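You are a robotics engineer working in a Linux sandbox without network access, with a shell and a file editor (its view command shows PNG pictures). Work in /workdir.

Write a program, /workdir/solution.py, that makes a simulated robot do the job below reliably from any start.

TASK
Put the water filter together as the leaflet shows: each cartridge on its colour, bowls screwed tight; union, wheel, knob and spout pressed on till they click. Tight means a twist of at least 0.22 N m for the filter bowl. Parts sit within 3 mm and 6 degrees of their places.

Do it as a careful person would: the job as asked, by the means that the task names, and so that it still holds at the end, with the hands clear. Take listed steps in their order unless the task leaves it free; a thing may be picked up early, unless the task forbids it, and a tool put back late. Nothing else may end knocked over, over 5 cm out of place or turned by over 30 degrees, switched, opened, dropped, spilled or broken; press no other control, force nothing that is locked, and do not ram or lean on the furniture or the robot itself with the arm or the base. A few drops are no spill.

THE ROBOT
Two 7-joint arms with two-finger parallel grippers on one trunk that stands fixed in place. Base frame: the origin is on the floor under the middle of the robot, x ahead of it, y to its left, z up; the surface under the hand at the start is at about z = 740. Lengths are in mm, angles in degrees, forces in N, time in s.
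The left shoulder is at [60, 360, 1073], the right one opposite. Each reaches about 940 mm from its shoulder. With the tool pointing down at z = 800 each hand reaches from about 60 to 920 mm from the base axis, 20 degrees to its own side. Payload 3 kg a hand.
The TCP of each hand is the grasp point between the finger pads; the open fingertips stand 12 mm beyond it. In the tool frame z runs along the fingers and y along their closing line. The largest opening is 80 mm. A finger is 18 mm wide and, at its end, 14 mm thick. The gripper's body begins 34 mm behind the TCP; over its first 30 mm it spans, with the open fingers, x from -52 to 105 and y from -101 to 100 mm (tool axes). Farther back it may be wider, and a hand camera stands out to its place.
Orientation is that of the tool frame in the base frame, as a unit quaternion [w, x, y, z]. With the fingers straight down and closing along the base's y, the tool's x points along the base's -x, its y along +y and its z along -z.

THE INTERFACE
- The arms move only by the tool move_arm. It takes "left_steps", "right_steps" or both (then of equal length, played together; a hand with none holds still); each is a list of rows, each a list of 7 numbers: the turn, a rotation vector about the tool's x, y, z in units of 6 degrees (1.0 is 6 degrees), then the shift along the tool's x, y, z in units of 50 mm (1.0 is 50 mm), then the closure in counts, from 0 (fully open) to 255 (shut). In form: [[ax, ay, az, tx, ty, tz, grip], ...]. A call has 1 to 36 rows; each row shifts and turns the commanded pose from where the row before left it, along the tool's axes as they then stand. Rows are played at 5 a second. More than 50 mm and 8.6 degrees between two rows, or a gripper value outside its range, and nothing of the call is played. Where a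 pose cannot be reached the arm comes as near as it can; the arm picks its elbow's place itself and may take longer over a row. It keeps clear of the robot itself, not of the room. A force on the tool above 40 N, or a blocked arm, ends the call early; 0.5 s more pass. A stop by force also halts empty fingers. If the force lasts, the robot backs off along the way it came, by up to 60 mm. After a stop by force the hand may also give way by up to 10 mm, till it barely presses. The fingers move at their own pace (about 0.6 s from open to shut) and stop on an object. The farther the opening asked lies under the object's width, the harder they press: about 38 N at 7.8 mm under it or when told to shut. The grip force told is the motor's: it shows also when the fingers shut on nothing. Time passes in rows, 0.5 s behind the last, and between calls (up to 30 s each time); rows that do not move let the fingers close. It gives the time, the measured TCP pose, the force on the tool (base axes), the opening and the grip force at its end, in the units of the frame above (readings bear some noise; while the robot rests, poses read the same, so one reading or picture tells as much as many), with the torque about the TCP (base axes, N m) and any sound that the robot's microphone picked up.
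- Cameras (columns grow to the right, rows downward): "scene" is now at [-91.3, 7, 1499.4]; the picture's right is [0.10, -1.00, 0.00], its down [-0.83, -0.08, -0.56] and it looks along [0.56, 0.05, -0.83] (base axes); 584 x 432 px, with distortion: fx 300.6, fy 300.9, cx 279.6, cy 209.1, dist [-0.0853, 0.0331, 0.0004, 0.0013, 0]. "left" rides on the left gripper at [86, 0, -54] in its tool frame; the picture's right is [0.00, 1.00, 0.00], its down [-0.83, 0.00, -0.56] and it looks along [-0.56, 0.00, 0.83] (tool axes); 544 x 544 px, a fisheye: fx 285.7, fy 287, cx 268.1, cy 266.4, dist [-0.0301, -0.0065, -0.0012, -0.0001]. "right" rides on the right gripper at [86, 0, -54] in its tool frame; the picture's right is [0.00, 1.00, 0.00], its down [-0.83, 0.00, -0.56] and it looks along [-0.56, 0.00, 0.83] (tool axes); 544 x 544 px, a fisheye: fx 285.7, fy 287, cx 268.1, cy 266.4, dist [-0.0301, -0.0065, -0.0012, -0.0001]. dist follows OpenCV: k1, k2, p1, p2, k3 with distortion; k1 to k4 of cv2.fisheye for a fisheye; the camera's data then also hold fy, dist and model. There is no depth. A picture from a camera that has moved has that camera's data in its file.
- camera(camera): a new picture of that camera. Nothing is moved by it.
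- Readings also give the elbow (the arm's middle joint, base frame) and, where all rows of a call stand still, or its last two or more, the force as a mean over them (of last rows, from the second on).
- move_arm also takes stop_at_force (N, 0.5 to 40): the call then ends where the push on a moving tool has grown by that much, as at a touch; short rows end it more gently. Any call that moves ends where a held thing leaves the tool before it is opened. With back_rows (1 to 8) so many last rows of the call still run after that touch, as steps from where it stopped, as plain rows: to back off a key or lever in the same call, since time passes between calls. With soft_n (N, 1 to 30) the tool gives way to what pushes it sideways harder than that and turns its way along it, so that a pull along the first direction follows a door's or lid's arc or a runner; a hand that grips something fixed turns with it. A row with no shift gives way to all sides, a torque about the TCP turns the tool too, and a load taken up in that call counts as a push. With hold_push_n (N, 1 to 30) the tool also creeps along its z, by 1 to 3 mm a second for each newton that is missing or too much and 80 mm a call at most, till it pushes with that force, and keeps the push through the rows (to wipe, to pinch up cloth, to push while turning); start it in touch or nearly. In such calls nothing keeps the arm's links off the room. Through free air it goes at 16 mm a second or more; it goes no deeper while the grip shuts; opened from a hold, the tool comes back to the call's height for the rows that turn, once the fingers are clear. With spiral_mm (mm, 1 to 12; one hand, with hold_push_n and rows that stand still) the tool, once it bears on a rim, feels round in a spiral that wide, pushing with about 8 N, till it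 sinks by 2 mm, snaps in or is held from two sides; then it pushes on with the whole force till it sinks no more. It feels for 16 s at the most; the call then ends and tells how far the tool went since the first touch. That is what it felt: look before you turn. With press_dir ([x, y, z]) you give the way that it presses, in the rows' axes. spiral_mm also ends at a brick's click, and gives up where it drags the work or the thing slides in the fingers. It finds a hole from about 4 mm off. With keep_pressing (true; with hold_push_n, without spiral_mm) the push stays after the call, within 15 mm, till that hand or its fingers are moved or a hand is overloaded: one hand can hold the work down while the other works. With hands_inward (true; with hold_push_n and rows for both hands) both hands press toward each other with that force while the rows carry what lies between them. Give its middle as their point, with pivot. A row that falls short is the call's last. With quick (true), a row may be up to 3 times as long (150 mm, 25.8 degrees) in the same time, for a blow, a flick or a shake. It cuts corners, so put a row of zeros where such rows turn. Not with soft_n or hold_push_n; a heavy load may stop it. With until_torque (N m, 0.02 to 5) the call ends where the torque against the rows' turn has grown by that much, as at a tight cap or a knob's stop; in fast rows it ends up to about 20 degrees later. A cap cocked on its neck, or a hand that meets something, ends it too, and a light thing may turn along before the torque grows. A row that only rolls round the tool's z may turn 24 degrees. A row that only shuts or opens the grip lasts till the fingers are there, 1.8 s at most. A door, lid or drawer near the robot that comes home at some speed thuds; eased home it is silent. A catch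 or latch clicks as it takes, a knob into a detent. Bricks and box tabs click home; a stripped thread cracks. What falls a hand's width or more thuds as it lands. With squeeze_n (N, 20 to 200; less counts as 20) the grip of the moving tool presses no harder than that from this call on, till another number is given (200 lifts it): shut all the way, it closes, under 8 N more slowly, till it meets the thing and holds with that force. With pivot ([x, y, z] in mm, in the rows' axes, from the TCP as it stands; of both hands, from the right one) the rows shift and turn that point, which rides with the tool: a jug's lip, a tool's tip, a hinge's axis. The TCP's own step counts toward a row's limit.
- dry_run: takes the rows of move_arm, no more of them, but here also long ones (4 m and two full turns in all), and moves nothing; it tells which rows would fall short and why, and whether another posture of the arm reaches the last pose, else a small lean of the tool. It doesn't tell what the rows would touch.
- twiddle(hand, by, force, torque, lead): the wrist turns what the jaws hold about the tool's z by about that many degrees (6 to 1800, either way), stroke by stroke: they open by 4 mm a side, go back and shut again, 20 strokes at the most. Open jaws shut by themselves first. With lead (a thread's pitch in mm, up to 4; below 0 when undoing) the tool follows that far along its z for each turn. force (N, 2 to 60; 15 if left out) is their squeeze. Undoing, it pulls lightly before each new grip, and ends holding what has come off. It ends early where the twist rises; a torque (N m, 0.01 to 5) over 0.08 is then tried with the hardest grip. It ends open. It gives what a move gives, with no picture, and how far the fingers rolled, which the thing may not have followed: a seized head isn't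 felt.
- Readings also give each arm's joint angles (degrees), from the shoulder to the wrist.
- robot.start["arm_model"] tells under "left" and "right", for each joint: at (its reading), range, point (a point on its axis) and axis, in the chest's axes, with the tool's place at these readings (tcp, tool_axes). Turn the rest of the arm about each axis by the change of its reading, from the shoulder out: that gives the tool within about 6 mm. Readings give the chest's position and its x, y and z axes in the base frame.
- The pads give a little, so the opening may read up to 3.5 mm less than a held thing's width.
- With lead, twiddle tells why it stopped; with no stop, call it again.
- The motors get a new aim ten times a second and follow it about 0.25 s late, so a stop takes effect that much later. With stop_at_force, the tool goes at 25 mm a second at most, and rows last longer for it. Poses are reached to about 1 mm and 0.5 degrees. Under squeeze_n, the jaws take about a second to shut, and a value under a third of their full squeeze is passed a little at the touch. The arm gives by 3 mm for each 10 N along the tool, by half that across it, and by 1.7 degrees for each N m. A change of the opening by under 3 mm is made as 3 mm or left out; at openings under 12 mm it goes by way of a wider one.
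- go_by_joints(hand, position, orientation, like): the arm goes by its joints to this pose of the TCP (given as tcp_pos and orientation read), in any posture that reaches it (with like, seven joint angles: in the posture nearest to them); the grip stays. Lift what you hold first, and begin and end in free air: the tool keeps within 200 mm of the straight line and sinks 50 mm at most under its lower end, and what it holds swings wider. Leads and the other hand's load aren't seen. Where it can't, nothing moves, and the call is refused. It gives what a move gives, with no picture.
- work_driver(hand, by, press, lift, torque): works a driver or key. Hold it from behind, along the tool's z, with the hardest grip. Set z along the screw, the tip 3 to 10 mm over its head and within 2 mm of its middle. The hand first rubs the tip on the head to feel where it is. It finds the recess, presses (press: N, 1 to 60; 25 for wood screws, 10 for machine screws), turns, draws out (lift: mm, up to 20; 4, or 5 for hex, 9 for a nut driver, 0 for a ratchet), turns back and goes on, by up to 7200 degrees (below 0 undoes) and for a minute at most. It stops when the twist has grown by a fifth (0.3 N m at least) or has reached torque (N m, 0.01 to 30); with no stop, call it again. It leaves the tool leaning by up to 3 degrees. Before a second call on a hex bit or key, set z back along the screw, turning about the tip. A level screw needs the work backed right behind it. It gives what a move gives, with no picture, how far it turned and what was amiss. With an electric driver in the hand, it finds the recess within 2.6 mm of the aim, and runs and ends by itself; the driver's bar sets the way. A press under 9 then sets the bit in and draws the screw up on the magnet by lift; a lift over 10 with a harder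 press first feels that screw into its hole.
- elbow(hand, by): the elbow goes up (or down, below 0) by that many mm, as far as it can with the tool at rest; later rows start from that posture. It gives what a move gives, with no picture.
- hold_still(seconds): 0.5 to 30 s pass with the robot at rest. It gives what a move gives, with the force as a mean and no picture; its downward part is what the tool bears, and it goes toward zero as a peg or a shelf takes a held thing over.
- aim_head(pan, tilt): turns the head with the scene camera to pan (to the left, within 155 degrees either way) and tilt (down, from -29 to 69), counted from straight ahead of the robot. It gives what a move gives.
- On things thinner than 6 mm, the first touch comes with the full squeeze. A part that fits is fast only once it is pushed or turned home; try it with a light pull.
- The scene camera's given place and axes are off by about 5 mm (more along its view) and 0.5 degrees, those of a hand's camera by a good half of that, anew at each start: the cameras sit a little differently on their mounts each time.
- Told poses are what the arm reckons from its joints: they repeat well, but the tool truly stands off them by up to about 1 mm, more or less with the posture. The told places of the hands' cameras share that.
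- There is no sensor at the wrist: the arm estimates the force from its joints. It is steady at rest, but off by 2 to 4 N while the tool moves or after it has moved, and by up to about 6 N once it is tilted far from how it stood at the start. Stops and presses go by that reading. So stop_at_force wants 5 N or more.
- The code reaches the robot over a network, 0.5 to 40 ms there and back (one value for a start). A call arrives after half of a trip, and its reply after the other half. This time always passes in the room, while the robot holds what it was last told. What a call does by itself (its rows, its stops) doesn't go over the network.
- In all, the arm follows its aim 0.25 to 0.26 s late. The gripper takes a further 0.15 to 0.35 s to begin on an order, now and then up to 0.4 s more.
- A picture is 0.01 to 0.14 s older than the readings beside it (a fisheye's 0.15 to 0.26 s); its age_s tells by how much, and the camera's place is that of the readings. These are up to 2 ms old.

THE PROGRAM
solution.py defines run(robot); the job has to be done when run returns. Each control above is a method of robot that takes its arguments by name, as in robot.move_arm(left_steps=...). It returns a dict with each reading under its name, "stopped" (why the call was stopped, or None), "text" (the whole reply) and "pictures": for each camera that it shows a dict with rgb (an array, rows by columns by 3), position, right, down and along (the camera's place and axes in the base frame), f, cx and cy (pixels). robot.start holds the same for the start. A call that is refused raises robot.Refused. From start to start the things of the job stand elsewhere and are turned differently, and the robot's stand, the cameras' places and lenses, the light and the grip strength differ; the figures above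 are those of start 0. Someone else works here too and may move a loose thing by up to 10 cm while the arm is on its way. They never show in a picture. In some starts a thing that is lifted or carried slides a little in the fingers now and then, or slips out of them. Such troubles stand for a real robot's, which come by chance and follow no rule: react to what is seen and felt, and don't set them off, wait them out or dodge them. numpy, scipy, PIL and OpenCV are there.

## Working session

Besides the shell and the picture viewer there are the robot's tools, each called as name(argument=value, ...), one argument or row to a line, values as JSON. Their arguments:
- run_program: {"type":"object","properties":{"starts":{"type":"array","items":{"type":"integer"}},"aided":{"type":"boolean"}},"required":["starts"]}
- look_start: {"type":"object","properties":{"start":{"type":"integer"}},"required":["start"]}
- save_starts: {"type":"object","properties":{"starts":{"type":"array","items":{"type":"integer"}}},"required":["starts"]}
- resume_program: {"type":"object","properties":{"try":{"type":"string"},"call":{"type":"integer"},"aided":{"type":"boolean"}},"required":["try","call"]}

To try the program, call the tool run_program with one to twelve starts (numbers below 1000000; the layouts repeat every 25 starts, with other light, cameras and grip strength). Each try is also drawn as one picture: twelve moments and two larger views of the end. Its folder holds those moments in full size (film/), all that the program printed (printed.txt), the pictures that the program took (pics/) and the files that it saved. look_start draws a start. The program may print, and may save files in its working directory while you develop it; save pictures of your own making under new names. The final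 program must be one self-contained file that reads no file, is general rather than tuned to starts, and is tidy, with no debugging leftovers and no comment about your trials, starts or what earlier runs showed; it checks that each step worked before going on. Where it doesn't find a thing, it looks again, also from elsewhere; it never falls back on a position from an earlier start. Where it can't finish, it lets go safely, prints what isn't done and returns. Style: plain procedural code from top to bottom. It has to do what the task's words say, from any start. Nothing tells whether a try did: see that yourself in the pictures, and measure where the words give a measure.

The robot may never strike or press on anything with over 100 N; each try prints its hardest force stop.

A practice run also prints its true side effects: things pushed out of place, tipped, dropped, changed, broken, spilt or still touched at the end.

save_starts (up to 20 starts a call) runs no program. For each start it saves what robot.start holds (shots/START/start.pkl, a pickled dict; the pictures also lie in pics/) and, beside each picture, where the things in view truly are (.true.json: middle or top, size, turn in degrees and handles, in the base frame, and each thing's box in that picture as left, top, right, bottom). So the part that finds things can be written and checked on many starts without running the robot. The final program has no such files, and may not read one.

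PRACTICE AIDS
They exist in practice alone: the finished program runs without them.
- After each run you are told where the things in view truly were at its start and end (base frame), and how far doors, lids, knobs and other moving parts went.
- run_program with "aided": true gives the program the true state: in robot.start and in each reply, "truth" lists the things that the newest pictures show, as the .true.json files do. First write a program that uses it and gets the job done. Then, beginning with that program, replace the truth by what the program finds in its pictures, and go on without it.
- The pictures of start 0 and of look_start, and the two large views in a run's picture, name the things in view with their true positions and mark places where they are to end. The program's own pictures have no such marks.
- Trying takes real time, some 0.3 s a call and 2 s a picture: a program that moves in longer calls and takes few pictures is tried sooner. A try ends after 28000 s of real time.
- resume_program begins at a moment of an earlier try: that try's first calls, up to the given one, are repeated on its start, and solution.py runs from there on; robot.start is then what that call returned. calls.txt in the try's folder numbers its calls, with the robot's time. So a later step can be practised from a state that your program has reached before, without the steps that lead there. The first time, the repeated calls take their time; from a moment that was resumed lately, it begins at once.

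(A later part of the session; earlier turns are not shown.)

```bash
cd /workdir; cat src/80_handle.py src/70_plan.py
```

```text
# ---------------------------------------------------------------------------
# Taking a part, keeping track of it in the fingers, and putting it down.
# ---------------------------------------------------------------------------

def way_out(tool):
    """Upward, but square to the fingers' closing line."""
    return unit(Z - tool[2, 1] * tool[:3, 1])


def set_jaws(cell, hand, width):
    cell["opening"][hand] = min(width, 80)
    follow(cell, hand, [tool_of(cell, hand)], rest=1)


def feel_to(cell, hand, goal, force, pace=2.5):
    """A straight move that ends early at a touch; tells what stopped it, if anything."""
    return follow(cell, hand, in_reach(cell, hand, line(tool_of(cell, hand), goal, pace)), stop_at_force=force)


def back_off(cell, hand, distance=30, rest=0):
    tool = tool_of(cell, hand)
    follow(cell, hand, in_reach(cell, hand, line(tool, shifted(tool, distance * way_out(tool)), 8)), rest)


def holds(cell, hand):
    load = cell["held"][hand]
    return load is not None and abs(cell["reading"][hand + "_width"] - load["width"]) < min(4.5, 0.55 * load["width"])


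def load_pose(cell, hand):
    return tool_of(cell, hand) @ cell["held"][hand]["grasp"]


def load_of(cell, hand):
    return {"kind": cell["held"][hand]["kind"], "pose": load_pose(cell, hand)}


def grasp(cell, hand, kind, pose, grip, width):
    """Shuts the fingers on a part at this pose; tells whether they hold it."""
    set_jaws(cell, hand, 0)
    landing = (inverse(tool_of(cell, hand)) @ pose @ grip)[:3, 3] * [1, 0, kind != "seal"]
    cell["held"][hand] = {"kind": kind, "grasp": shifted(inverse(grip), landing), "width": width}
    note(" shut", cell["reading"][hand + "_width"], cell["reading"][hand + "_grasp_force"], "of", width)  #DEBUG
    if not holds(cell, hand):
        cell["held"][hand] = None
    return holds(cell, hand)


def pick_up(cell, move, views):
    """Looks at the part once more from right above, takes it and lifts it; tells whether the hand holds it."""
    hand, thing, width = move["hand"], move["thing"], move["width"]
    kind, grip = thing["kind"], move["from"] @ move["grip"]
    cell["opening"][hand] = min(80, width + move["gap"])
    view = view_from(cell, hand, grip)
    found = settle(thing, [*views, view], cell["things"], 0.4)
    correction = found["pose"] @ inverse(thing["pose"])
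    painted = paint_match(SHAPES[kind], found["pose"], [view], bodies(other for other in cell["things"] if other is not thing))
    note(" pregrasp", check(cell, found), "moved", middle_of(found) - middle_of(thing), "paint", round(painted, 2), round(found["painted"], 2))  #DEBUG
    snap([view], [found], "pregrasp")  #DEBUG
    if painted < 0.4 * found["painted"]:
        return False
    thing.update(found)
    grip = correction @ grip
    above = shifted(grip, 20 * way_out(grip))
    path = line(tool_of(cell, hand), above, 5) + line(above, shifted(grip, -1.5 * Z * (kind == "seal")), 2.5)
    follow(cell, hand, path, stop_at_force=14 if kind == "seal" else 8)
    short = tool_of(cell, hand)[2, 3] - grip[2, 3]
    note(" down", tool_of(cell, hand)[:3, 3] - grip[:3, 3], cell["reading"]["stopped"] and cell["reading"]["stopped"][:60])  #DEBUG
    if short > (1.7 if kind == "seal" else 3) or not grasp(cell, hand, kind, correction @ move["from"], move["grip"], width):
        cell["missed"].append((hand, grip))
        thing["misses"] = thing.get("misses", 0) + 1
        set_jaws(cell, hand, width + move["gap"])
        back_off(cell, hand)
        return False
    cell["things"] = [other for other in cell["things"] if other is not thing]
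    back_off(cell, hand)
    return True


def watch_load(cell, hand, pose):
    """Brings the other hand's camera to where it will see the load at this pose from the side; tells whether it could."""
    other, load = OTHER[hand], cell["held"][hand]
    tool, foot = pose @ inverse(load["grasp"]), apply(pose, [0, 0, 10])
    ways = np.array(list(itertools.product(range(0, 360, 15), (0, -12, -24), (250, 290, 340, 400, 480))))
    poses = np.array([tool_pose(foot, yaw, tilt) @ pose_of(-CAMERA - distance * turn(Y * -42) @ Z) for yaw, tilt, distance in ways])
    across = np.linalg.norm(np.cross(unit(poses[:, :3] @ [*CAMERA, 1] - foot), unit(apply(tool, CAMERA) - foot)), axis=1)
    costs = ways[:, 2] / (50 * across + 1) + viewing_costs(cell, other, poses)
    arm = cKDTree(np.vstack(arm_skins(cell, hand, line(shifted(tool, -35 * Z), at_least(tool_of(cell, hand), tool[2, 3] + 30), 25))))
    costs[near_arm(cell, other, poses, arm)] = np.inf
    skin = skin_of({"kind": load["kind"], "pose": pose})
    points = RANDOM.permutation(skin[skin[:, 2] < foot[2] + 30])[:40]
    points, hiding = np.vstack([points, points[:20] - 25 * Z]), [(hand_shape(load["width"]), tool), *bodies(cell["things"][1:])]
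    for k in np.flatnonzero(costs < costs.min() + 12):
        costs[k] += 12 * hidden_share(poses[k], points, hiding)
    for k in np.argsort(costs)[:12]:
        if np.isfinite(costs[k]) and not near_arm(cell, other, route(cell, other, poses[k]), arm).any():
            note(" watch", ways[k], costs[k], across[k], hidden_share(poses[k], points, hiding))  #DEBUG
            cell["opening"][other] = 80
            take_route(cell, other, poses[k])
            return True
    note(" no watch", costs.min())  #DEBUG
    return False


def side_view(cell, hand):
    """The other hand's picture, with its pose corrected so that the base stands where this hand saw it."""
    view, load, base = take_view(cell, OTHER[hand]), cell["held"][hand], cell["base"]["pose"]
    hiding = [(hand_shape(load["width"]), tool_of(cell, hand)), (SHAPES[load["kind"]], load_pose(cell, hand)), *bodies(cell["things"][1:])]
    pose, matched = fit_pose(SHAPES["base"], base, [view], freedoms((1, 1, 1), (0, 0, 0.2)), hiding)
    note("  side", (pose - base)[:3, 3], round(matched, 2))  #DEBUG
    if matched > DOUBTFUL:
        view["pose"] = base @ inverse(pose) @ view["pose"]
    return view


def measure_load(cell, hand, views):
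    """Finds how the part lies in the fingers now. The hand's own camera alone can only tell of a large slide."""
    load, tool = cell["held"][hand], tool_of(cell, hand)
    kind, shape, pose = load["kind"], SHAPES[load["kind"]], load_pose(cell, hand)
    others = [(hand_shape(load["width"]), tool), *bodies(cell["things"])]
    level = np.column_stack([np.cross(tool[:3, 1], way_out(tool)), tool[:3, 1], way_out(tool)])
    spin = freedoms(tilt=(0, 0, 2 * (kind in KEYED)), axes=pose[:3, :3]).reshape(-1, 6)
    near, far = (np.vstack([freedoms(*doubt, level), spin]) for doubt in (((0.8, 0.6, 0.6), (0.6, 1, 0)), ((2.5, 0.6, 2.5), (1, 4, 0))))
    kept = fit_pose(shape, pose, views, near, others)
    slides = [nudged(pose, np.r_[-drop * Z, swing * level[:, 1]], tool[:3, 3]) for drop in (0, 6) for swing in (0, -10, 10)]
    slid = max((fit_pose(shape, guess, views, far, others) for guess in slides), key=lambda fit: fit[1])
    slid = refine_pose(shape, slid[0], views, near, others)
    for fit in (kept, slid): note("  load", (fit[0] - pose)[:3, 3] @ level, turn_vector(fit[0][:3, :3] @ pose[:3, :3].T) @ level, round(fit[1], 2))  #DEBUG
    if slid[1] > kept[1] + (0.04 if len(views) > 1 else 0.25):
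        load["grasp"] = inverse(tool) @ slid[0]
    elif len(views) > 1:
        load["grasp"] = inverse(tool) @ kept[0]
    note("  load is", check(cell, {"kind": kind, "pose": load_pose(cell, hand)}), "w", cell["reading"][hand + "_width"])  #DEBUG


def carry_over(cell, hand, pose):
    """Takes the load to a safe height over this pose; gives a picture from there, or None if the part is lost."""
    view = view_from(cell, hand, pose @ inverse(cell["held"][hand]["grasp"]))
    return view if holds(cell, hand) else None


def hand_over(cell, move):
    """Passes the load to the other hand in the air; tells whether that one holds it."""
    giver, taker, (grip, width) = move["hand"], OTHER[move["hand"]], move["taken"]
    travel(cell, giver, move["meeting"] @ move["grip"])
    cell["opening"][taker] = min(80, width + GAP)
    take_route(cell, taker, move["meeting"] @ grip @ pose_of(-APART * Z), rest=4)
    if not holds(cell, giver):
        return False
    views = [take_view(cell, hand) for hand in SIDE]
    measure_load(cell, giver, views)
    pose, kind = load_pose(cell, giver), cell["held"][giver]["kind"]
    snap(views, [{"kind": kind, "pose": pose}], "meet")  #DEBUG
    taken = not feel_to(cell, taker, pose @ grip, 8, 4) and grasp(cell, taker, kind, pose, grip, width)
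    note(" handed", taken, [np.round(cell["reading"][h + "_wrist_force"]) for h in SIDE], [np.round(cell["reading"][h + "_joint angles"]) for h in SIDE])  #DEBUG
    leaver = giver if taken else taker
    cell["held"][leaver] = None
    set_jaws(cell, leaver, (move["width"] if taken else width) + GAP)
    feel_to(cell, leaver, tool_of(cell, leaver) @ pose_of(-APART * Z), 12, 5)
    return taken


def let_go(cell, hand, gap=GAP):
    """Opens the fingers and draws them away; gives the part as it was left."""
    thing = load_of(cell, hand)
    set_jaws(cell, hand, cell["held"][hand]["width"] + gap)
    cell["held"][hand] = None
    back_off(cell, hand)
    return thing


def put_down(cell, hand, poses):
    """Sets the load down at the first of these poses where nothing is in its way."""
    for pose in poses:
        view = carry_over(cell, hand, pose)
        if view is None:
            return
        measure_load(cell, hand, [view])
        goal = pose @ inverse(cell["held"][hand]["grasp"])
        if not feel_to(cell, hand, shifted(goal, 8 * Z), 8, 5):
            feel_to(cell, hand, shifted(goal, -8 * Z), 6, 2)
        note(" put down", load_pose(cell, hand)[:3, 3] - pose[:3, 3], cell["reading"][hand + "_width"])  #DEBUG
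        if load_pose(cell, hand)[2, 3] < pose[2, 3] + 6:
            break
    cell["things"].append(let_go(cell, hand))


def hover(cell, hand, tool, height):
    """Takes the empty hand from a safe height to a little above a tool pose; tells whether it got there."""
    travel(cell, hand, at_least(tool, max(safe_height(cell, hand, [tool]), tool[2, 3] + height)))
    return not feel_to(cell, hand, shifted(tool, Z * height), 8, 5)


def nudge(cell, thing):
    """Pushes a part that no grip reaches a little way into the open; tells whether it could."""
    push = plan_nudge(cell, thing)
    note(" nudge", push["cost"], push.get("way"))  #DEBUG
    if not np.isfinite(push["cost"]):
        return False
    hand = push["hand"]
    set_jaws(cell, hand, 0)
    if hover(cell, hand, push["tool"], 0):
        feel_to(cell, hand, shifted(push["tool"], (NUDGE + 6) * push["way"]), 10, 4)
    pushed = max(0, (tool_of(cell, hand) - push["tool"])[:3, 3] @ push["way"] - 6)
    thing["pose"] = shifted(thing["pose"], pushed * push["way"])
    back_off(cell, hand, 45)
    return pushed > 0
# ---------------------------------------------------------------------------
# Planning: which hand takes a part how, and by which stops it gets to its seat.
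# ---------------------------------------------------------------------------

SPINS = np.arange(0, 360, 15)
GAP, TIGHT_GAP = 14.0, 7.0
STOP_COST = 5.0
NUDGE = 40.0
MEETING, APART = np.array([510, 0, 1090]), 90.0
TIGHTNESS = ((6, 2.5, 1, 0.3), (20, 10, 5, 3, 2, 1.2, 0.7, 0.3))
LAID = {"disc": 37, **dict.fromkeys(("bowl", "strainer", "wheel", "knob", "spout", *CARTRIDGES), 90)}

# Ways to hold a part: the TCP's place in it (x counts toward the hand), the width there, leans from its axis, a cost,
# and for a grip on its end faces the fingers' roll.
GRIPS = {
    "seal": [((0, 27.2, 14.8), 3.9, [0], 0)],
    **{paint: [((0, 0, 76), 37, range(0, 76, 15), 0), ((5, 0, 55), 37, [90], 0), ((5, 0, 75), 37, [90], 1)] for paint in CARTRIDGES},
    "disc": [((0, 0, 21), 41.8, range(0, 61, 10), 0), ((0, 0, 26), 41.8, (0, 10, 20), 2), ((3, 0, 24), 41.8, (30, 40), 2),
             ((3, 0, 16), 41.8, (90, 135), 0), ((0, 0, 7), 41.8, (160, 180), 0)],
    "bowl": [((0, 0, 116.5), 34.4, [0], 0), ((0, 0, 92), 57, (30, 40, 50), 0), ((4, 0, 94), 57, (60, 70, 80, 90), 0),
             ((0, 0, 115), 34.4, (40, 50, 60), 4), ((5, 0, 111), 34.4, (75, 90), 5), ((5, 0, 57), 57, (60, 90, 120), 10),
             ((5, 0, 30), 57, (90, 120), 14)],
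    "strainer": [((0, 0, 36), 13.4, (0, 10, 20), 0), ((9.5, 0, 31), 13.4, (35, 45, 55), 0), ((7, 0, 22), 13.4, [90], 0)],
    "union": [((0, 0, 30), 33.8, range(0, 61, 10), 0), ((0, 0, 34), 33.8, (0, 10, 20), 3), ((4, 0, 32), 33.8, (30, 45), 3),
              ((5, 0, 6), 33.8, [90], 0), ((3, 0, 2), 33.8, (115, 135, 160), 0), ((0, 0, 1), 33.8, [180], 0)],
    "wheel": [((0, 0, 19), 31.8, (0, 10, 20), 0), ((1.5, 0, 17), 31.8, (35, 45, 55), 0),
              ((5, 0, 6), 31.8, (90, 115), 0), ((1.5, 0, 0), 31.8, [135], 0), ((0, 0, -2), 31.8, (160, 180), 0), ((5, 0, 8.5), 17, [90], 4, 90)],
    "knob": [((0, 0, 25), 25.2, (0, 10, 20), 0), ((4.5, 0, 22), 25.2, (35, 45, 55), 0),
             ((5, 0, 8), 25.2, (90, 115), 0), ((4.5, 0, 1.5), 25.2, [135], 0), ((0, 0, -1), 25.2, (160, 180), 0), ((5, 0, 12), 23.5, [90], 4, 90)],
    "spout": [((0, 0, 106), 9.8, (0, 10, 20), 0), ((9.5, 0, 62), 9.8, (35, 45, 55), 0), ((9, 0, 62), 9.8, (70, 90), 2)],
}

# Ways to press a part home with the fingertips, in the same form.
PRESSES = {
    "seal": [((0, 0, 17), 52, [0], 0)],
    **{kind: [((0, 0, top + 12), 0, (0, 10, 20), 0)] for kind, top in (("strainer", 32.8), ("union", 31.5), ("wheel", 17), ("knob", 23.5))},
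}


def grips_of(entries):
    """Tool poses in a part's frame, by way of holding and by spin round its axis; each way's width, lean and cost."""
    ways = np.array([(*point, width, sign * lean, cost, sum(roll)) for point, width, leans, cost, *roll in entries
                     for lean in leans for sign in ((1, -1) if lean else (1,))], float)
    tools = [tool_pose(way[:3] * [np.sign(way[4]), 1, 1], 0, way[4]) @ pose_of(rotation=turn(Z * way[6])) for way in ways]
    return np.array([[pose_of(rotation=turn(Z * spin)) @ tool for spin in SPINS] for tool in tools]), *ways[:, 3:6].T


def within(points, boxes, margin=0):
    return any(((points > low - margin) & (points < high + margin)).all(1).any() for low, high, _ in boxes)


@functools.cache
def self_fouls(kind):
    """Which grips would meet the part elsewhere than with the pads."""
    grips, widths, _, _ = grips_of(GRIPS[kind])
    fouls = np.zeros(grips.shape[:2], bool)
    for way, spin in np.ndindex(fouls.shape):
        points = apply(inverse(grips[way, spin]), SHAPES[kind]["skin"][:, :3])
        fouls[way, spin] = within(points, swept_boxes(widths[way] + 1.5, widths[way] + GAP))
    return fouls


@functools.cache
def hands_clash(kind, first, second, spin):
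    """Whether two hands with these ways of holding a part, spun apart by so many steps, would meet as they come and go."""
    grips, widths, _, _ = grips_of(GRIPS[kind])
    one, other = (grips[first, 0], widths[first]), (grips[second, spin], widths[second])
    return angle_between(one[0][:3, 2], other[0][:3, 2]) < 85 or any(
        within(apply(inverse(still) @ moving, np.vstack(hand_skin(width, width + GAP)) - back * Z), swept_boxes(held, held + GAP), 2)
        for (moving, width), (still, held) in ((one, other), (other, one)) for back in (0, 30, 60))


def tool_costs(cell, tools, costs, widths, relief, gap):
    """For each hand, these costs of a table of tool poses plus those of leaning, tight room, strain and earlier misses."""
    lean, slope = angle_between(tools[..., :3, 2], -Z), np.abs(angle_between(tools[..., :3, 1], Z) - 90)
    costs = costs + np.where((lean < 62) & (slope < 26), (lean / 30) ** 2 + (slope / 10) ** 2, np.inf)
    for row, poses, width in zip(costs, tools, widths):
        for points, sunk, penalties in zip(hand_skin(width, width + gap), (0, 1) if gap == TIGHT_GAP else (1, 5), TIGHTNESS):
            tried = np.isfinite(row)
            room = clearances(relief, poses[tried], points, sunk)
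            row[tried] += np.array([np.inf, *penalties, 0, 0, 0, 0, 0])[(room / PITCH + 1).astype(int)]
    totals = {hand: costs.copy() for hand in SIDE}
    for (hand, total), height in itertools.product(totals.items(), (0, 45)):
        tried = np.isfinite(total) & (np.linalg.norm(tools[..., :2, 3] - cell["arms"][hand]["shoulder"][:2], axis=-1) < 1000)
        total += np.where(tried, np.maximum(-SIDE[hand] * tools[..., 1, 3] - 100, 0) / 200, np.inf)
        if tried.any():
            total[tried] += arm_costs(cell, hand, [shifted(tool, Z * height) for tool in tools[tried]], relief) / 2
    for hand, missed in cell["missed"]:
        near = np.linalg.norm(tools[..., :3, 3] - missed[:3, 3], axis=-1) < 20
        totals[hand] += near * (2 + 10 * (np.abs(tools - missed)[..., :3, :3].max((2, 3)) < 0.45))
    return totals


def station(cell, kind, pose, relief, gap=GAP, seat=False):
    """A pose of a part, with the cost of each grip on it there for each hand."""
    if kind not in KEYED and 1 < tilt_of(pose) < 179:
        across = unit(np.cross(Z, pose[:3, 2]))
        pose = pose_of(pose[:3, 3], np.column_stack([np.cross(across, pose[:3, 2]), across, pose[:3, 2]]))
    grips, widths, leans, extras = grips_of(GRIPS[kind])
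    costs = extras[:, None] / 2 + (np.where(self_fouls(kind), np.inf, 0) if kind in KEYED else 0 * SPINS)
    if seat:
        costs += np.where((leans != 0) & (kind == "bowl"), np.inf, (leans / 20) ** 2)[:, None]
    tools = shifted(pose, Z * seat * ENTRIES[kind][1]) @ grips
    return {"pose": pose, "gap": gap, **tool_costs(cell, tools, costs + 12 * (gap == TIGHT_GAP), widths, relief, gap)}


def move_of(start, hand, grip, width, end, twist):
    return {"hand": hand, "thing": start.get("thing"), "grip": grip, "width": width, "gap": start["gap"],
            "from": start["pose"], "to": end["pose"] @ pose_of(rotation=turn(Z * twist)), "seats": not end["onward"]}


def best_move(kind, starts, ends):
    """The cheapest way to take a part from one of some stations to one of others with a single grip."""
    grips, widths, _, _ = grips_of(GRIPS[kind])
    best = {"cost": np.inf}
    for start, end, hand in itertools.product(starts, ends, SIDE):
        costs = start[hand] + (end[hand] if kind in KEYED else end[hand].min(1, keepdims=True)) + end["onward"]
        way, spin = np.unravel_index(costs.argmin(), costs.shape)
        if costs[way, spin] < best["cost"]:
            twist = 0 if kind in KEYED else SPINS[end[hand][way].argmin()] - SPINS[spin]
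            best = {**move_of(start, hand, grips[way, spin], widths[way], end, twist), "cost": costs[way, spin]}
    return best


def meeting_of(cell, hand, given, taken):
    """The strain on both arms, and the pose in the air, at which a part passes best from this hand's grip to the other's."""
    facing = turn_onto(given[:3, 2] - taken[:3, 2], -SIDE[hand] * Y)
    poses = np.array([pose_of(MEETING, turn(Y * roll) @ facing) for roll in range(0, 360, 20)])
    strain = sum(postures(cell["arms"][own], poses @ grip)[1] + np.where((poses @ grip)[:, 2, 2] > 0.1, np.inf, 0)
                 for own, grip in ((hand, given), (OTHER[hand], taken)))
    return strain.min(), poses[strain.argmin()]


def best_handover(cell, kind, starts, ends):
    """The cheapest way to take a part from one of some stations with one hand, and to one of others with the other."""
    grips, widths, _, _ = grips_of(GRIPS[kind])
    best = {"cost": np.inf}
    for end, start, hand in itertools.product(ends, starts, SIDE):
        taking, tried = end[OTHER[hand]], set()
        costs = np.add.outer(start[hand], taking if kind in KEYED else taking.min(1, keepdims=True) + 0 * SPINS) + end["onward"] + 3 * STOP_COST
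        for way, spin, next_way, next_spin in zip(*np.unravel_index(costs.argsort(None), costs.shape)):
            cost, pairing = costs[way, spin, next_way, next_spin], (way, next_way, (next_spin - spin) % len(SPINS))
            if cost >= best["cost"] or len(tried) == 10:
                break
            if pairing in tried or hands_clash(kind, *pairing):
                continue
            tried.add(pairing)
            strain, meeting = meeting_of(cell, hand, grips[way, spin], grips[next_way, next_spin])
            if cost + strain < best["cost"]:
                twist = 0 if kind in KEYED else SPINS[taking[next_way].argmin()] - SPINS[next_spin]
                best = {**move_of(start, hand, grips[way, spin], widths[way], end, twist), "cost": cost + strain,
                        "meeting": meeting, "taken": (grips[next_way, next_spin], widths[next_way])}
    return best


def stops_for(cell, kind, tilt, ends):
    """Stations on the bare table where a part may be put down with this tilt, roomy and near its way between two ends."""
    shape, relief, stops = SHAPES[kind], relief_of(cell), []
    room = distance_to(~cell["bare"] | (relief[0] > TABLE))
    places, room = FLOOR_PLAN[::8, ::8].reshape(-1, 3), room[::8, ::8].ravel()
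    way = sum(np.linalg.norm(places - end, axis=1) for end in ends)
    costs = np.where(room > shape["radius"] * (1 if tilt else 0.5) + 20, way / 5 - np.minimum(room, 110), np.inf)
    for _ in range(6):
        spot = costs.argmin()
        for yaw in range(0, 360, 45 if tilt or kind in KEYED else 360) if np.isfinite(costs[spot]) else ():
            rotation = turn(Z * yaw) @ turn(Y * tilt)
            offset = [*(rotation @ shape["middle"])[:2], (shape["skin"][:, :3] @ rotation[2]).min()]
            stop = station(cell, kind, pose_of(places[spot] - offset, rotation), relief)
            stops.append({**stop, "onward": STOP_COST + way[spot] / 300 + max(0, 80 - room[spot]) / 30})
        costs[np.linalg.norm(places - places[spot], axis=1) < 110] = np.inf
    return stops


def levelled(seal):
    """A seal's pose as the pads will level it, and a cost for each pinch: one that leans is taken at its highest point."""
    leaning = tilt_of(seal) > 5
    summit = seal[:3, 3] + 27 * leaning * unit(Z - seal[2, 2] * seal[:3, 2])
    level = nudged(seal, np.r_[0, 0, 0, turn_vector(turn_onto(seal[:3, 2], Z))], summit)
    pinches = (level @ grips_of(GRIPS["seal"])[0])[..., :2, 3]
    return level, leaning * (np.linalg.norm(pinches - summit[:2], axis=-1) / 6) ** 2


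def starts_of(cell, thing):
    """The stations that a thing is at. Its own way up and a hand that has seen it closely are preferred."""
    under = [other for other in cell["things"] if other["kind"] == "pedestal" and thing["kind"] == "seal"
             and np.linalg.norm(middle_of(other) - middle_of(thing)) < 9]
    pose, extra = levelled(thing["pose"]) if thing["kind"] == "seal" else (thing["pose"], 0)
    relief, poses = relief_of(cell, [thing, *under]), [pose] + [reversed_pose(thing)] * (thing["kind"] in REVERSIBLE)
    sunk = max(0, TABLE - skin_of(thing)[:, 2].min())
    starts = [{**station(cell, thing["kind"], shifted(pose, Z * sunk), relief, gap), "thing": thing}
              for pose in poses for gap in (GAP, TIGHT_GAP)]
    for start, hand in itertools.product(starts, SIDE):
        start[hand] += extra + 2 * thing.get("looks", 1) ** 2 * (thing.get("seen by") != hand) + 25 * (start["pose"][:3, 2] @ thing["pose"][:3, 2] < 0)
    return starts


def plan_move(cell, things, seat):
    """The first move on the cheapest way of one of these parts to its seat, by stops on the table or the other hand where that helps."""
    kind, starts = things[0]["kind"], [start for thing in things for start in starts_of(cell, thing)]
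    goals = [{**station(cell, kind, seat, relief_of(cell), gap, seat=True), "onward": 0} for gap in (TIGHT_GAP + 1, TIGHT_GAP)]
    for level, tilt in enumerate([0] * (kind != "spout") + ([LAID[kind]] if kind in LAID else [])):
        if best_move(kind, starts, goals)["cost"] < (3 * level + 2) * STOP_COST:
            break
        stops = stops_for(cell, kind, tilt, (seat[:3, 3], np.mean([middle_of(thing) for thing in things], 0)))
        risk = 2 * STOP_COST * (kind in ("disc", "strainer", "seal") and not tilt)
        goals += [{**stop, "onward": stop["onward"] + risk + best_move(kind, [stop], goals)["cost"]} for stop in stops]
    move = best_move(kind, starts, goals)
    if move["cost"] > 6 * STOP_COST and kind not in ("seal", "bowl"):
        move = min(move, best_handover(cell, kind, starts, goals), key=lambda option: option["cost"])
    return move


def plan_nudge(cell, thing):
    """The cheapest push with the shut fingers that brings a part out into the open."""
    skin, middle, whole, without = skin_of(thing), middle_of(thing), relief_of(cell), relief_of(cell, [thing])
    floor = np.maximum(cell["ground"], skin[:, 2].min())
    room, inland = np.minimum(distance_to(without[0] > floor + 23), 110), distance_to(~cell["table"])
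    grips, widths, _, _ = grips_of([((0, 0, 0), 0, (0, 20, 40, 55), 0)])
    best = {"cost": np.inf}
    for way in (turn(Z * angle) @ X for angle in range(0, 360, 20)):
        clashes = [np.mean(without[0][cells_of(skin + share * NUDGE * way)] > skin[:, 2] + 2) for share in (0, 1 / 3, 2 / 3, 1)]
        cost = 150 * (max(clashes) - clashes[0]) - (room[cells_of(middle + NUDGE * way)] - room[cells_of(middle)]) / 3
        cost += 30 * (inland[cells_of(middle + NUDGE * way)] < min(60, inland[cells_of(middle)]))
        lane = skin[np.abs((skin - middle) @ np.cross(Z, way)) < 8]
        start = lane[(lane @ way).argmin()] - 20 * way
        start[2] = 12 + min(0.4 * np.ptp(skin[:, 2]), 10) + floor[cells_of(np.linspace(start, start + (NUDGE + 6) * way, 9))].max()
        if cost < min(best["cost"], 15):
            tools = pose_of(start) @ grips
            first = tool_costs(cell, tools, np.full(grips.shape[:2], cost), widths, whole, 0)
            last = tool_costs(cell, pose_of((NUDGE + 6) * way) @ tools, np.zeros(grips.shape[:2]), widths, without, 0)
            for hand in SIDE:
                costs = first[hand] + last[hand]
                if costs.min() < best["cost"]:
                    best = {"cost": costs.min(), "hand": hand, "tool": tools.reshape(-1, 4, 4)[costs.argmin()], "way": way}
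    return best
```

```bash
cd /workdir; cat src/50_arm.py src/55_room.py
```

```text
# ---------------------------------------------------------------------------
# The arms: what they reach, and plain moves.
# ---------------------------------------------------------------------------

SIDE = {"left": 1, "right": -1}
OTHER = {"left": "right", "right": "left"}
EASY_ROLL = -45.0
TWISTED = 120.0
BALL = unit(grid(*[(-1, 0, 1)] * 3).reshape(-1, 3))


def tool_pose(place, yaw=0.0, tilt=0.0):
    """Fingers down, the camera behind them as seen along the yaw; a positive tilt points them back under it."""
    return pose_of(place, turn(Z * yaw) @ turn(Y * tilt) @ DOWN)


def lean_and_yaw(rotation):
    lean = turn_onto(-Z, rotation[:, 2])
    return turn_vector(lean), heading(lean.T @ rotation[:, 1]) - 90


def arm_chain(model, angles):
    """Joint axes, joint points and the tool's axes and place, for many sets of joint angles at once."""
    rotation, origin = np.tile(np.eye(3), (len(angles), 1, 1)), np.tile(model["chest"], (len(angles), 1))
    axes, points = [], []
    for axis, point, change in zip(model["axis"], model["point"], (angles - model["at"]).T):
        axes.append(rotation @ axis)
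        points.append(origin + rotation @ point)
        rotation = turn(axes[-1] * change[:, None]) @ rotation
        origin = points[-1] - rotation @ point
    return np.stack(axes, 1), np.stack(points, 1), rotation @ model["tool_axes"].T, origin + rotation @ model["tcp"]


def postures(model, poses):
    """For each tool pose: joint angles with the elbow up, their strain (infinite out of reach) and points round the forearm."""
    poses, side = np.asarray(poses), model["side"]
    offset = poses[:, :3, 3] - 200 * poses[:, :3, 2] - model["shoulder"]
    bearing = heading(offset.T)
    yaw = heading((poses[:, :2, 1] - poses[:, :2, 2] * (poses[:, 2, 1] / (poses[:, 2, 2] - 1))[:, None]).T) - 90
    angles = np.tile([0.0, 20, 0, 110, 0, 50, 0], (len(poses), 1))
    angles[:, 0], angles[:, 6] = -side * bearing, EASY_ROLL + wrap(side * (yaw - bearing) - EASY_ROLL)
    low, high = model["range"].T
    for _ in range(30):
        axes, points, rotation, place = arm_chain(model, angles)
        error = np.hstack([(poses[:, :3, 3] - place) / 6, turn_vector(poses[:, :3, :3] @ rotation.transpose(0, 2, 1))])
        jacobian = np.dstack([np.cross(axes, place[:, None] - points) * np.radians(1 / 6), axes]).transpose(0, 2, 1)
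        ease = 0.5 * (np.maximum(low + 15 - angles, 0) - np.maximum(angles - high + 15, 0)) - angles * [0, 0, 0.2, 0, 0, 0, 0]
        wanted = error - np.einsum("nij,nj->ni", jacobian, ease)
        solved = np.linalg.solve(jacobian @ jacobian.transpose(0, 2, 1) + 1e-4 * np.eye(6), wanted[..., None])[..., 0]
        step = ease + np.einsum("nij,ni->nj", jacobian, solved)
        angles = np.clip(angles + step / np.maximum(1, np.abs(step).max(1, keepdims=True) / 15), low + 2, high - 2)
    room = np.minimum(angles - low, high - angles)
    strain = (np.maximum(1 - room / [30, 25, 30, 25, 50, 35, 55], 0) ** 2).sum(1) * 4 + (angles[:, 2] / 45) ** 2
    strain += (np.maximum(340 - np.linalg.norm(points[:, 6, :2] - model["shoulder"][:2] * [1, -1], axis=1), 0) / 25) ** 2
    links = [np.linspace(points[:, 3], points[:, 5] + across * axes[:, 5], 6, axis=1) for across in (-70, 70)]
    forearm = np.concatenate([*links, points[:, 5:]], 1)[:, :, None] + 57 * BALL
    reached = (np.abs(error).max(1) < 0.3) & (np.abs(angles[:, 4]) < TWISTED)
    return angles, np.where(reached, strain, np.inf), forearm.reshape(len(poses), -1, 3)


def command(cell, name, **arguments):
    try:
        reply = getattr(cell["robot"], name)(**arguments)
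    except cell["robot"].Refused as refusal:
        reply = {"stopped": f"fell short: {refusal}"}
    cell["reading"].update(reply)
    cell["clicks"] += "snap" in str(reply.get("heard"))
    DEBUG["calls"] = DEBUG.get("calls", 0) + 1  #DEBUG
    if reply.get("heard") or (reply["stopped"] and "changed by as much" not in reply["stopped"]): note("   !", name, reply.get("heard"), reply["stopped"])  #DEBUG
    return reply


def tool_of(cell, hand):
    w, x, y, z = cell["reading"][hand + "_orientation"]
    return pose_of(cell["reading"][hand + "_tcp_pos"], Rotation.from_quat([x, y, z, w]).as_matrix())


def line(start, end, pace=40.0):
    """The poses of a straight move, at most `pace` mm apart."""
    twist, shift = turn_vector(end[:3, :3] @ start[:3, :3].T), end[:3, 3] - start[:3, 3]
    count = int(max(np.linalg.norm(shift) / pace, np.linalg.norm(twist) / 8)) + 1
    return [pose_of(start[:3, 3] + shift * share, turn(twist * share) @ start[:3, :3]) for share in np.arange(1, count + 1) / count]


def sweep(model, start, roll, end):
    """The poses of a move round the shoulder; the wrist turns from its roll the way that keeps it off its stops."""
    ends = []
    for pose in (start, end):
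        offset = pose[:3, 3] - model["shoulder"]
        lean, yaw = lean_and_yaw(pose[:3, :3])
        ends.append(np.array([np.hypot(*offset[:2]), heading(offset), offset[2], yaw, *lean]))
    change = ends[1] - ends[0]
    unwound = model["side"] * (postures(model, [end])[0][0, 6] - roll) + change[1]
    change[3] = unwound + wrap(change[3] - unwound)
    length = np.linalg.norm([change[0], np.radians(change[1]) * max(ends[0][0], ends[1][0]), change[2]])
    count = int(max(length / 42, (abs(change[3]) + np.linalg.norm(change[4:])) / 8)) + 1
    return [pose_of(model["shoulder"] + turn(Z * bearing) @ [radius, 0, height], turn(lean) @ turn(Z * yaw) @ DOWN)
            for radius, bearing, height, yaw, *lean in ends[0] + np.outer(np.arange(1, count + 1) / count, change)]


def in_reach(cell, hand, path):
    """The path, with the tool leaning back toward the shoulder wherever it would not reach otherwise."""
    model, load, leans, eased = cell["arms"][hand], cell["held"][hand], (0, 1.5, 3, 5, 8, 12, 17), []
    for pose in path:
        if np.linalg.norm(apply(pose, [0, 0, -200]) - model["shoulder"]) > 770:
            pivot = (pose @ load["grasp"] if load else pose)[:3, 3]
            axis = unit(np.cross(pose[:3, 3] - model["shoulder"], Z))
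            options = [nudged(pose, np.r_[0, 0, 0, lean * axis], pivot) for lean in leans]
            pose = options[np.isfinite(postures(model, options)[1]).argmax()]
        eased += line(eased[-1] if eased else tool_of(cell, hand), pose, 48)
    return eased


def rows_along(cell, hand, path):
    closure = float(np.clip(255 * (1 - cell["opening"][hand] / 80), 0, 255))
    steps = [inverse(a) @ b for a, b in zip([tool_of(cell, hand), *path], path)]
    return [[*(turn_vector(step[:3, :3]) / 6).tolist(), *(step[:3, 3] / 50).tolist(), closure] for step in steps]


def follow(cell, hand, path, rest=0, **options):
    """Plays a path of tool poses, and rests at its end for some rows; tells what stopped it, if anything."""
    path = list(path) + [path[-1]] * rest
    calls = -(-len(path) // 36)
    for part in np.array_split(np.array(path), calls):
        stopped = command(cell, "move_arm", **{hand + "_steps": rows_along(cell, hand, list(part))}, **options)["stopped"]
        left = inverse(tool_of(cell, hand)) @ part[-1]
        if not stopped and "hold_push_n" not in options and max(np.linalg.norm(left[:3, 3]) / 2, np.linalg.norm(turn_vector(left[:3, :3]))) > 6:
            stopped = "fell short"
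            note("   ! short", hand, left[:3, 3], turn_vector(left[:3, :3]), part[-1][:3, 3], cell["reading"][hand + "_joint angles"], cell["reading"]["text"][-200:].replace("\n", " "))  #DEBUG
        if stopped:
            return stopped
    return ""


def arm_models(start):
    models = {}
    for hand, side in SIDE.items():
        model = {key: np.array(value, float) for key, value in start["arm_model"][hand].items()}
        chest = np.array(start["chest position"], float)
        models[hand] = {**model, "side": side, "chest": chest, "shoulder": chest + model["point"][0]}
    return models


# ---------------------------------------------------------------------------
# The room as a map of heights, and moves that keep above it.
# ---------------------------------------------------------------------------

MARGINS = PITCH * np.arange(9)
HEADROOM = 20.0
ELBOWROOM = 38.0
PARKING = {"left": tool_pose([320, 680, 1130], 10), "right": tool_pose([380, -560, 1130], -10)}


def height_map(things):
    heights = np.zeros(FLOOR_PLAN.shape[:2], np.float32)
    for points in map(skin_of, things):
        np.maximum.at(heights, cells_of(points), points[:, 2])
    return cv2.morphologyEx(heights, cv2.MORPH_CLOSE, np.ones((5, 5), np.uint8))


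def relief_of(cell, apart=()):
    """The heights of the room without some things, once for each margin kept round what stands on the ground."""
    levels = [np.maximum(height_map(thing for thing in cell["things"] if not among(thing, apart)), cell["clutter"])]
    for k in range(1, len(MARGINS)):
        levels.append(cv2.dilate(levels[-1], cv2.getStructuringElement((cv2.MORPH_RECT, cv2.MORPH_CROSS)[k % 2], (3, 3))) + PITCH / 2)
    return np.maximum(np.array(levels), cell["ground"])


def swept_boxes(shut, opened):
    """The hand's boxes, with the fingers all through their way between two openings."""
    return [(np.minimum(a[0], b[0]), np.maximum(a[1], b[1]), a[2]) for a, b in zip(hand_boxes(shut), hand_boxes(opened))]


@functools.cache
def hand_skin(shut, opened):
    """Points on the fingers, and points on the rest of the hand."""
    boxes = swept_boxes(shut, opened)
    return [make_shape([], part)["skin"][:, :3] for part in (boxes[:6], boxes[6:])]


def clearances(relief, poses, points, sunk):
    """For each tool pose, sunk a little, the margin that these points of the hand keep; below 0 where they meet the room."""
    found = []
    for pose in poses:
        placed = apply(pose, points) - sunk * Z
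        rows, columns = cells_of(placed)
        near = relief[-1][rows, columns] > placed[:, 2]
        found.append((relief[:, rows[near], columns[near]] <= placed[near, 2]).all(1).sum())
    return PITCH * (np.array(found) - 1)


def arm_costs(cell, hand, poses, relief):
    """For each tool pose, the strain on the arm, and more where its forearm comes close to the room."""
    _, strain, forearms = postures(cell["arms"][hand], poses)
    return strain + np.clip((relief[-1][cells_of(forearms)] - forearms[..., 2]).max(1) + 10, 0, 40)


def at_least(pose, height):
    return shifted(pose, Z * max(0, height - pose[2, 3]))


def safe_height(cell, hand, poses):
    """The height of the TCP at which the hand and its load pass over everything at these poses."""
    load = cell["held"][hand]
    points = hand_skin(cell["opening"][hand], max(cell["opening"][hand], round(cell["reading"][hand + "_width"])))
    points = np.vstack(points + ([apply(load["grasp"], SHAPES[load["kind"]]["skin"][:, :3])] if load else []))
    heights = relief_of(cell)[-1]
    placed = [apply(pose, points) for pose in poses]
    return HEADROOM + max(pose[2, 3] + (heights[cells_of(own)] - own[:, 2]).max() for pose, own in zip(poses, placed))


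def route(cell, hand, goal, extra=0):
    """A path up as far as needed, across, and straight down to the goal."""
    model, start, roll = cell["arms"][hand], tool_of(cell, hand), cell["reading"][hand + "_joint angles"][6]
    height = safe_height(cell, hand, [start, *sweep(model, start, roll, goal)]) + extra
    up, over = at_least(start, height), at_least(goal, height)
    return in_reach(cell, hand, line(start, up) + sweep(model, up, roll, over) + line(over, shifted(goal, Z * extra)))


def unwind(cell, hand):
    """Brings an arm that has wound itself up back to its usual posture, in the free air where it parks."""
    rest = PARKING[hand]
    follow(cell, hand, route(cell, hand, rest))
    note("   ! unwind", hand, cell["reading"][hand + "_joint angles"])  #DEBUG
    command(cell, "go_by_joints", hand=hand, position=rest[:3, 3].tolist(), like=postures(cell["arms"][hand], [rest])[0][0].tolist(),
            orientation=np.roll(Rotation.from_matrix(rest[:3, :3]).as_quat(), 1).tolist())


def take_route(cell, hand, goal, rest=0):
    """Takes a hand to the goal; after a knock it keeps higher, and the room has to be surveyed again."""
    angles = np.abs(cell["reading"][hand + "_joint angles"])
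    if angles[2] > 90 or angles[4] > TWISTED + 10:
        unwind(cell, hand)
    elif angles[2] > 30:
        command(cell, "elbow", hand=hand, by=150)
    stopped = follow(cell, hand, route(cell, hand, goal), rest)
    if "short" in stopped:
        unwind(cell, hand)
        follow(cell, hand, route(cell, hand, goal), rest)
    elif "force" in stopped or "blocked" in stopped:
        cell["unsure"] = True
        follow(cell, hand, route(cell, hand, goal, 70), rest)


def park(cell, hand):
    if np.linalg.norm(tool_of(cell, hand)[:3, 3] - PARKING[hand][:3, 3]) > 30:
        take_route(cell, hand, PARKING[hand])


def travel(cell, hand, goal, rest=0):
    park(cell, OTHER[hand])
    take_route(cell, hand, goal, rest)


def arm_skins(cell, hand, poses):
    """For each tool pose, points on the open hand and round the forearm."""
    skin = np.vstack(hand_skin(80, 80))[::5]
    return [np.vstack([apply(pose, skin), forearm]) for pose, forearm in zip(poses, postures(cell["arms"][hand], poses)[2])]


def near_arm(cell, hand, poses, other_arm):
    """For each tool pose, whether the arm would come close to the other one, which is given as a tree of points."""
    return np.array([other_arm.query(skin, distance_upper_bound=ELBOWROOM)[0].min() < ELBOWROOM for skin in arm_skins(cell, hand, poses)])
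```

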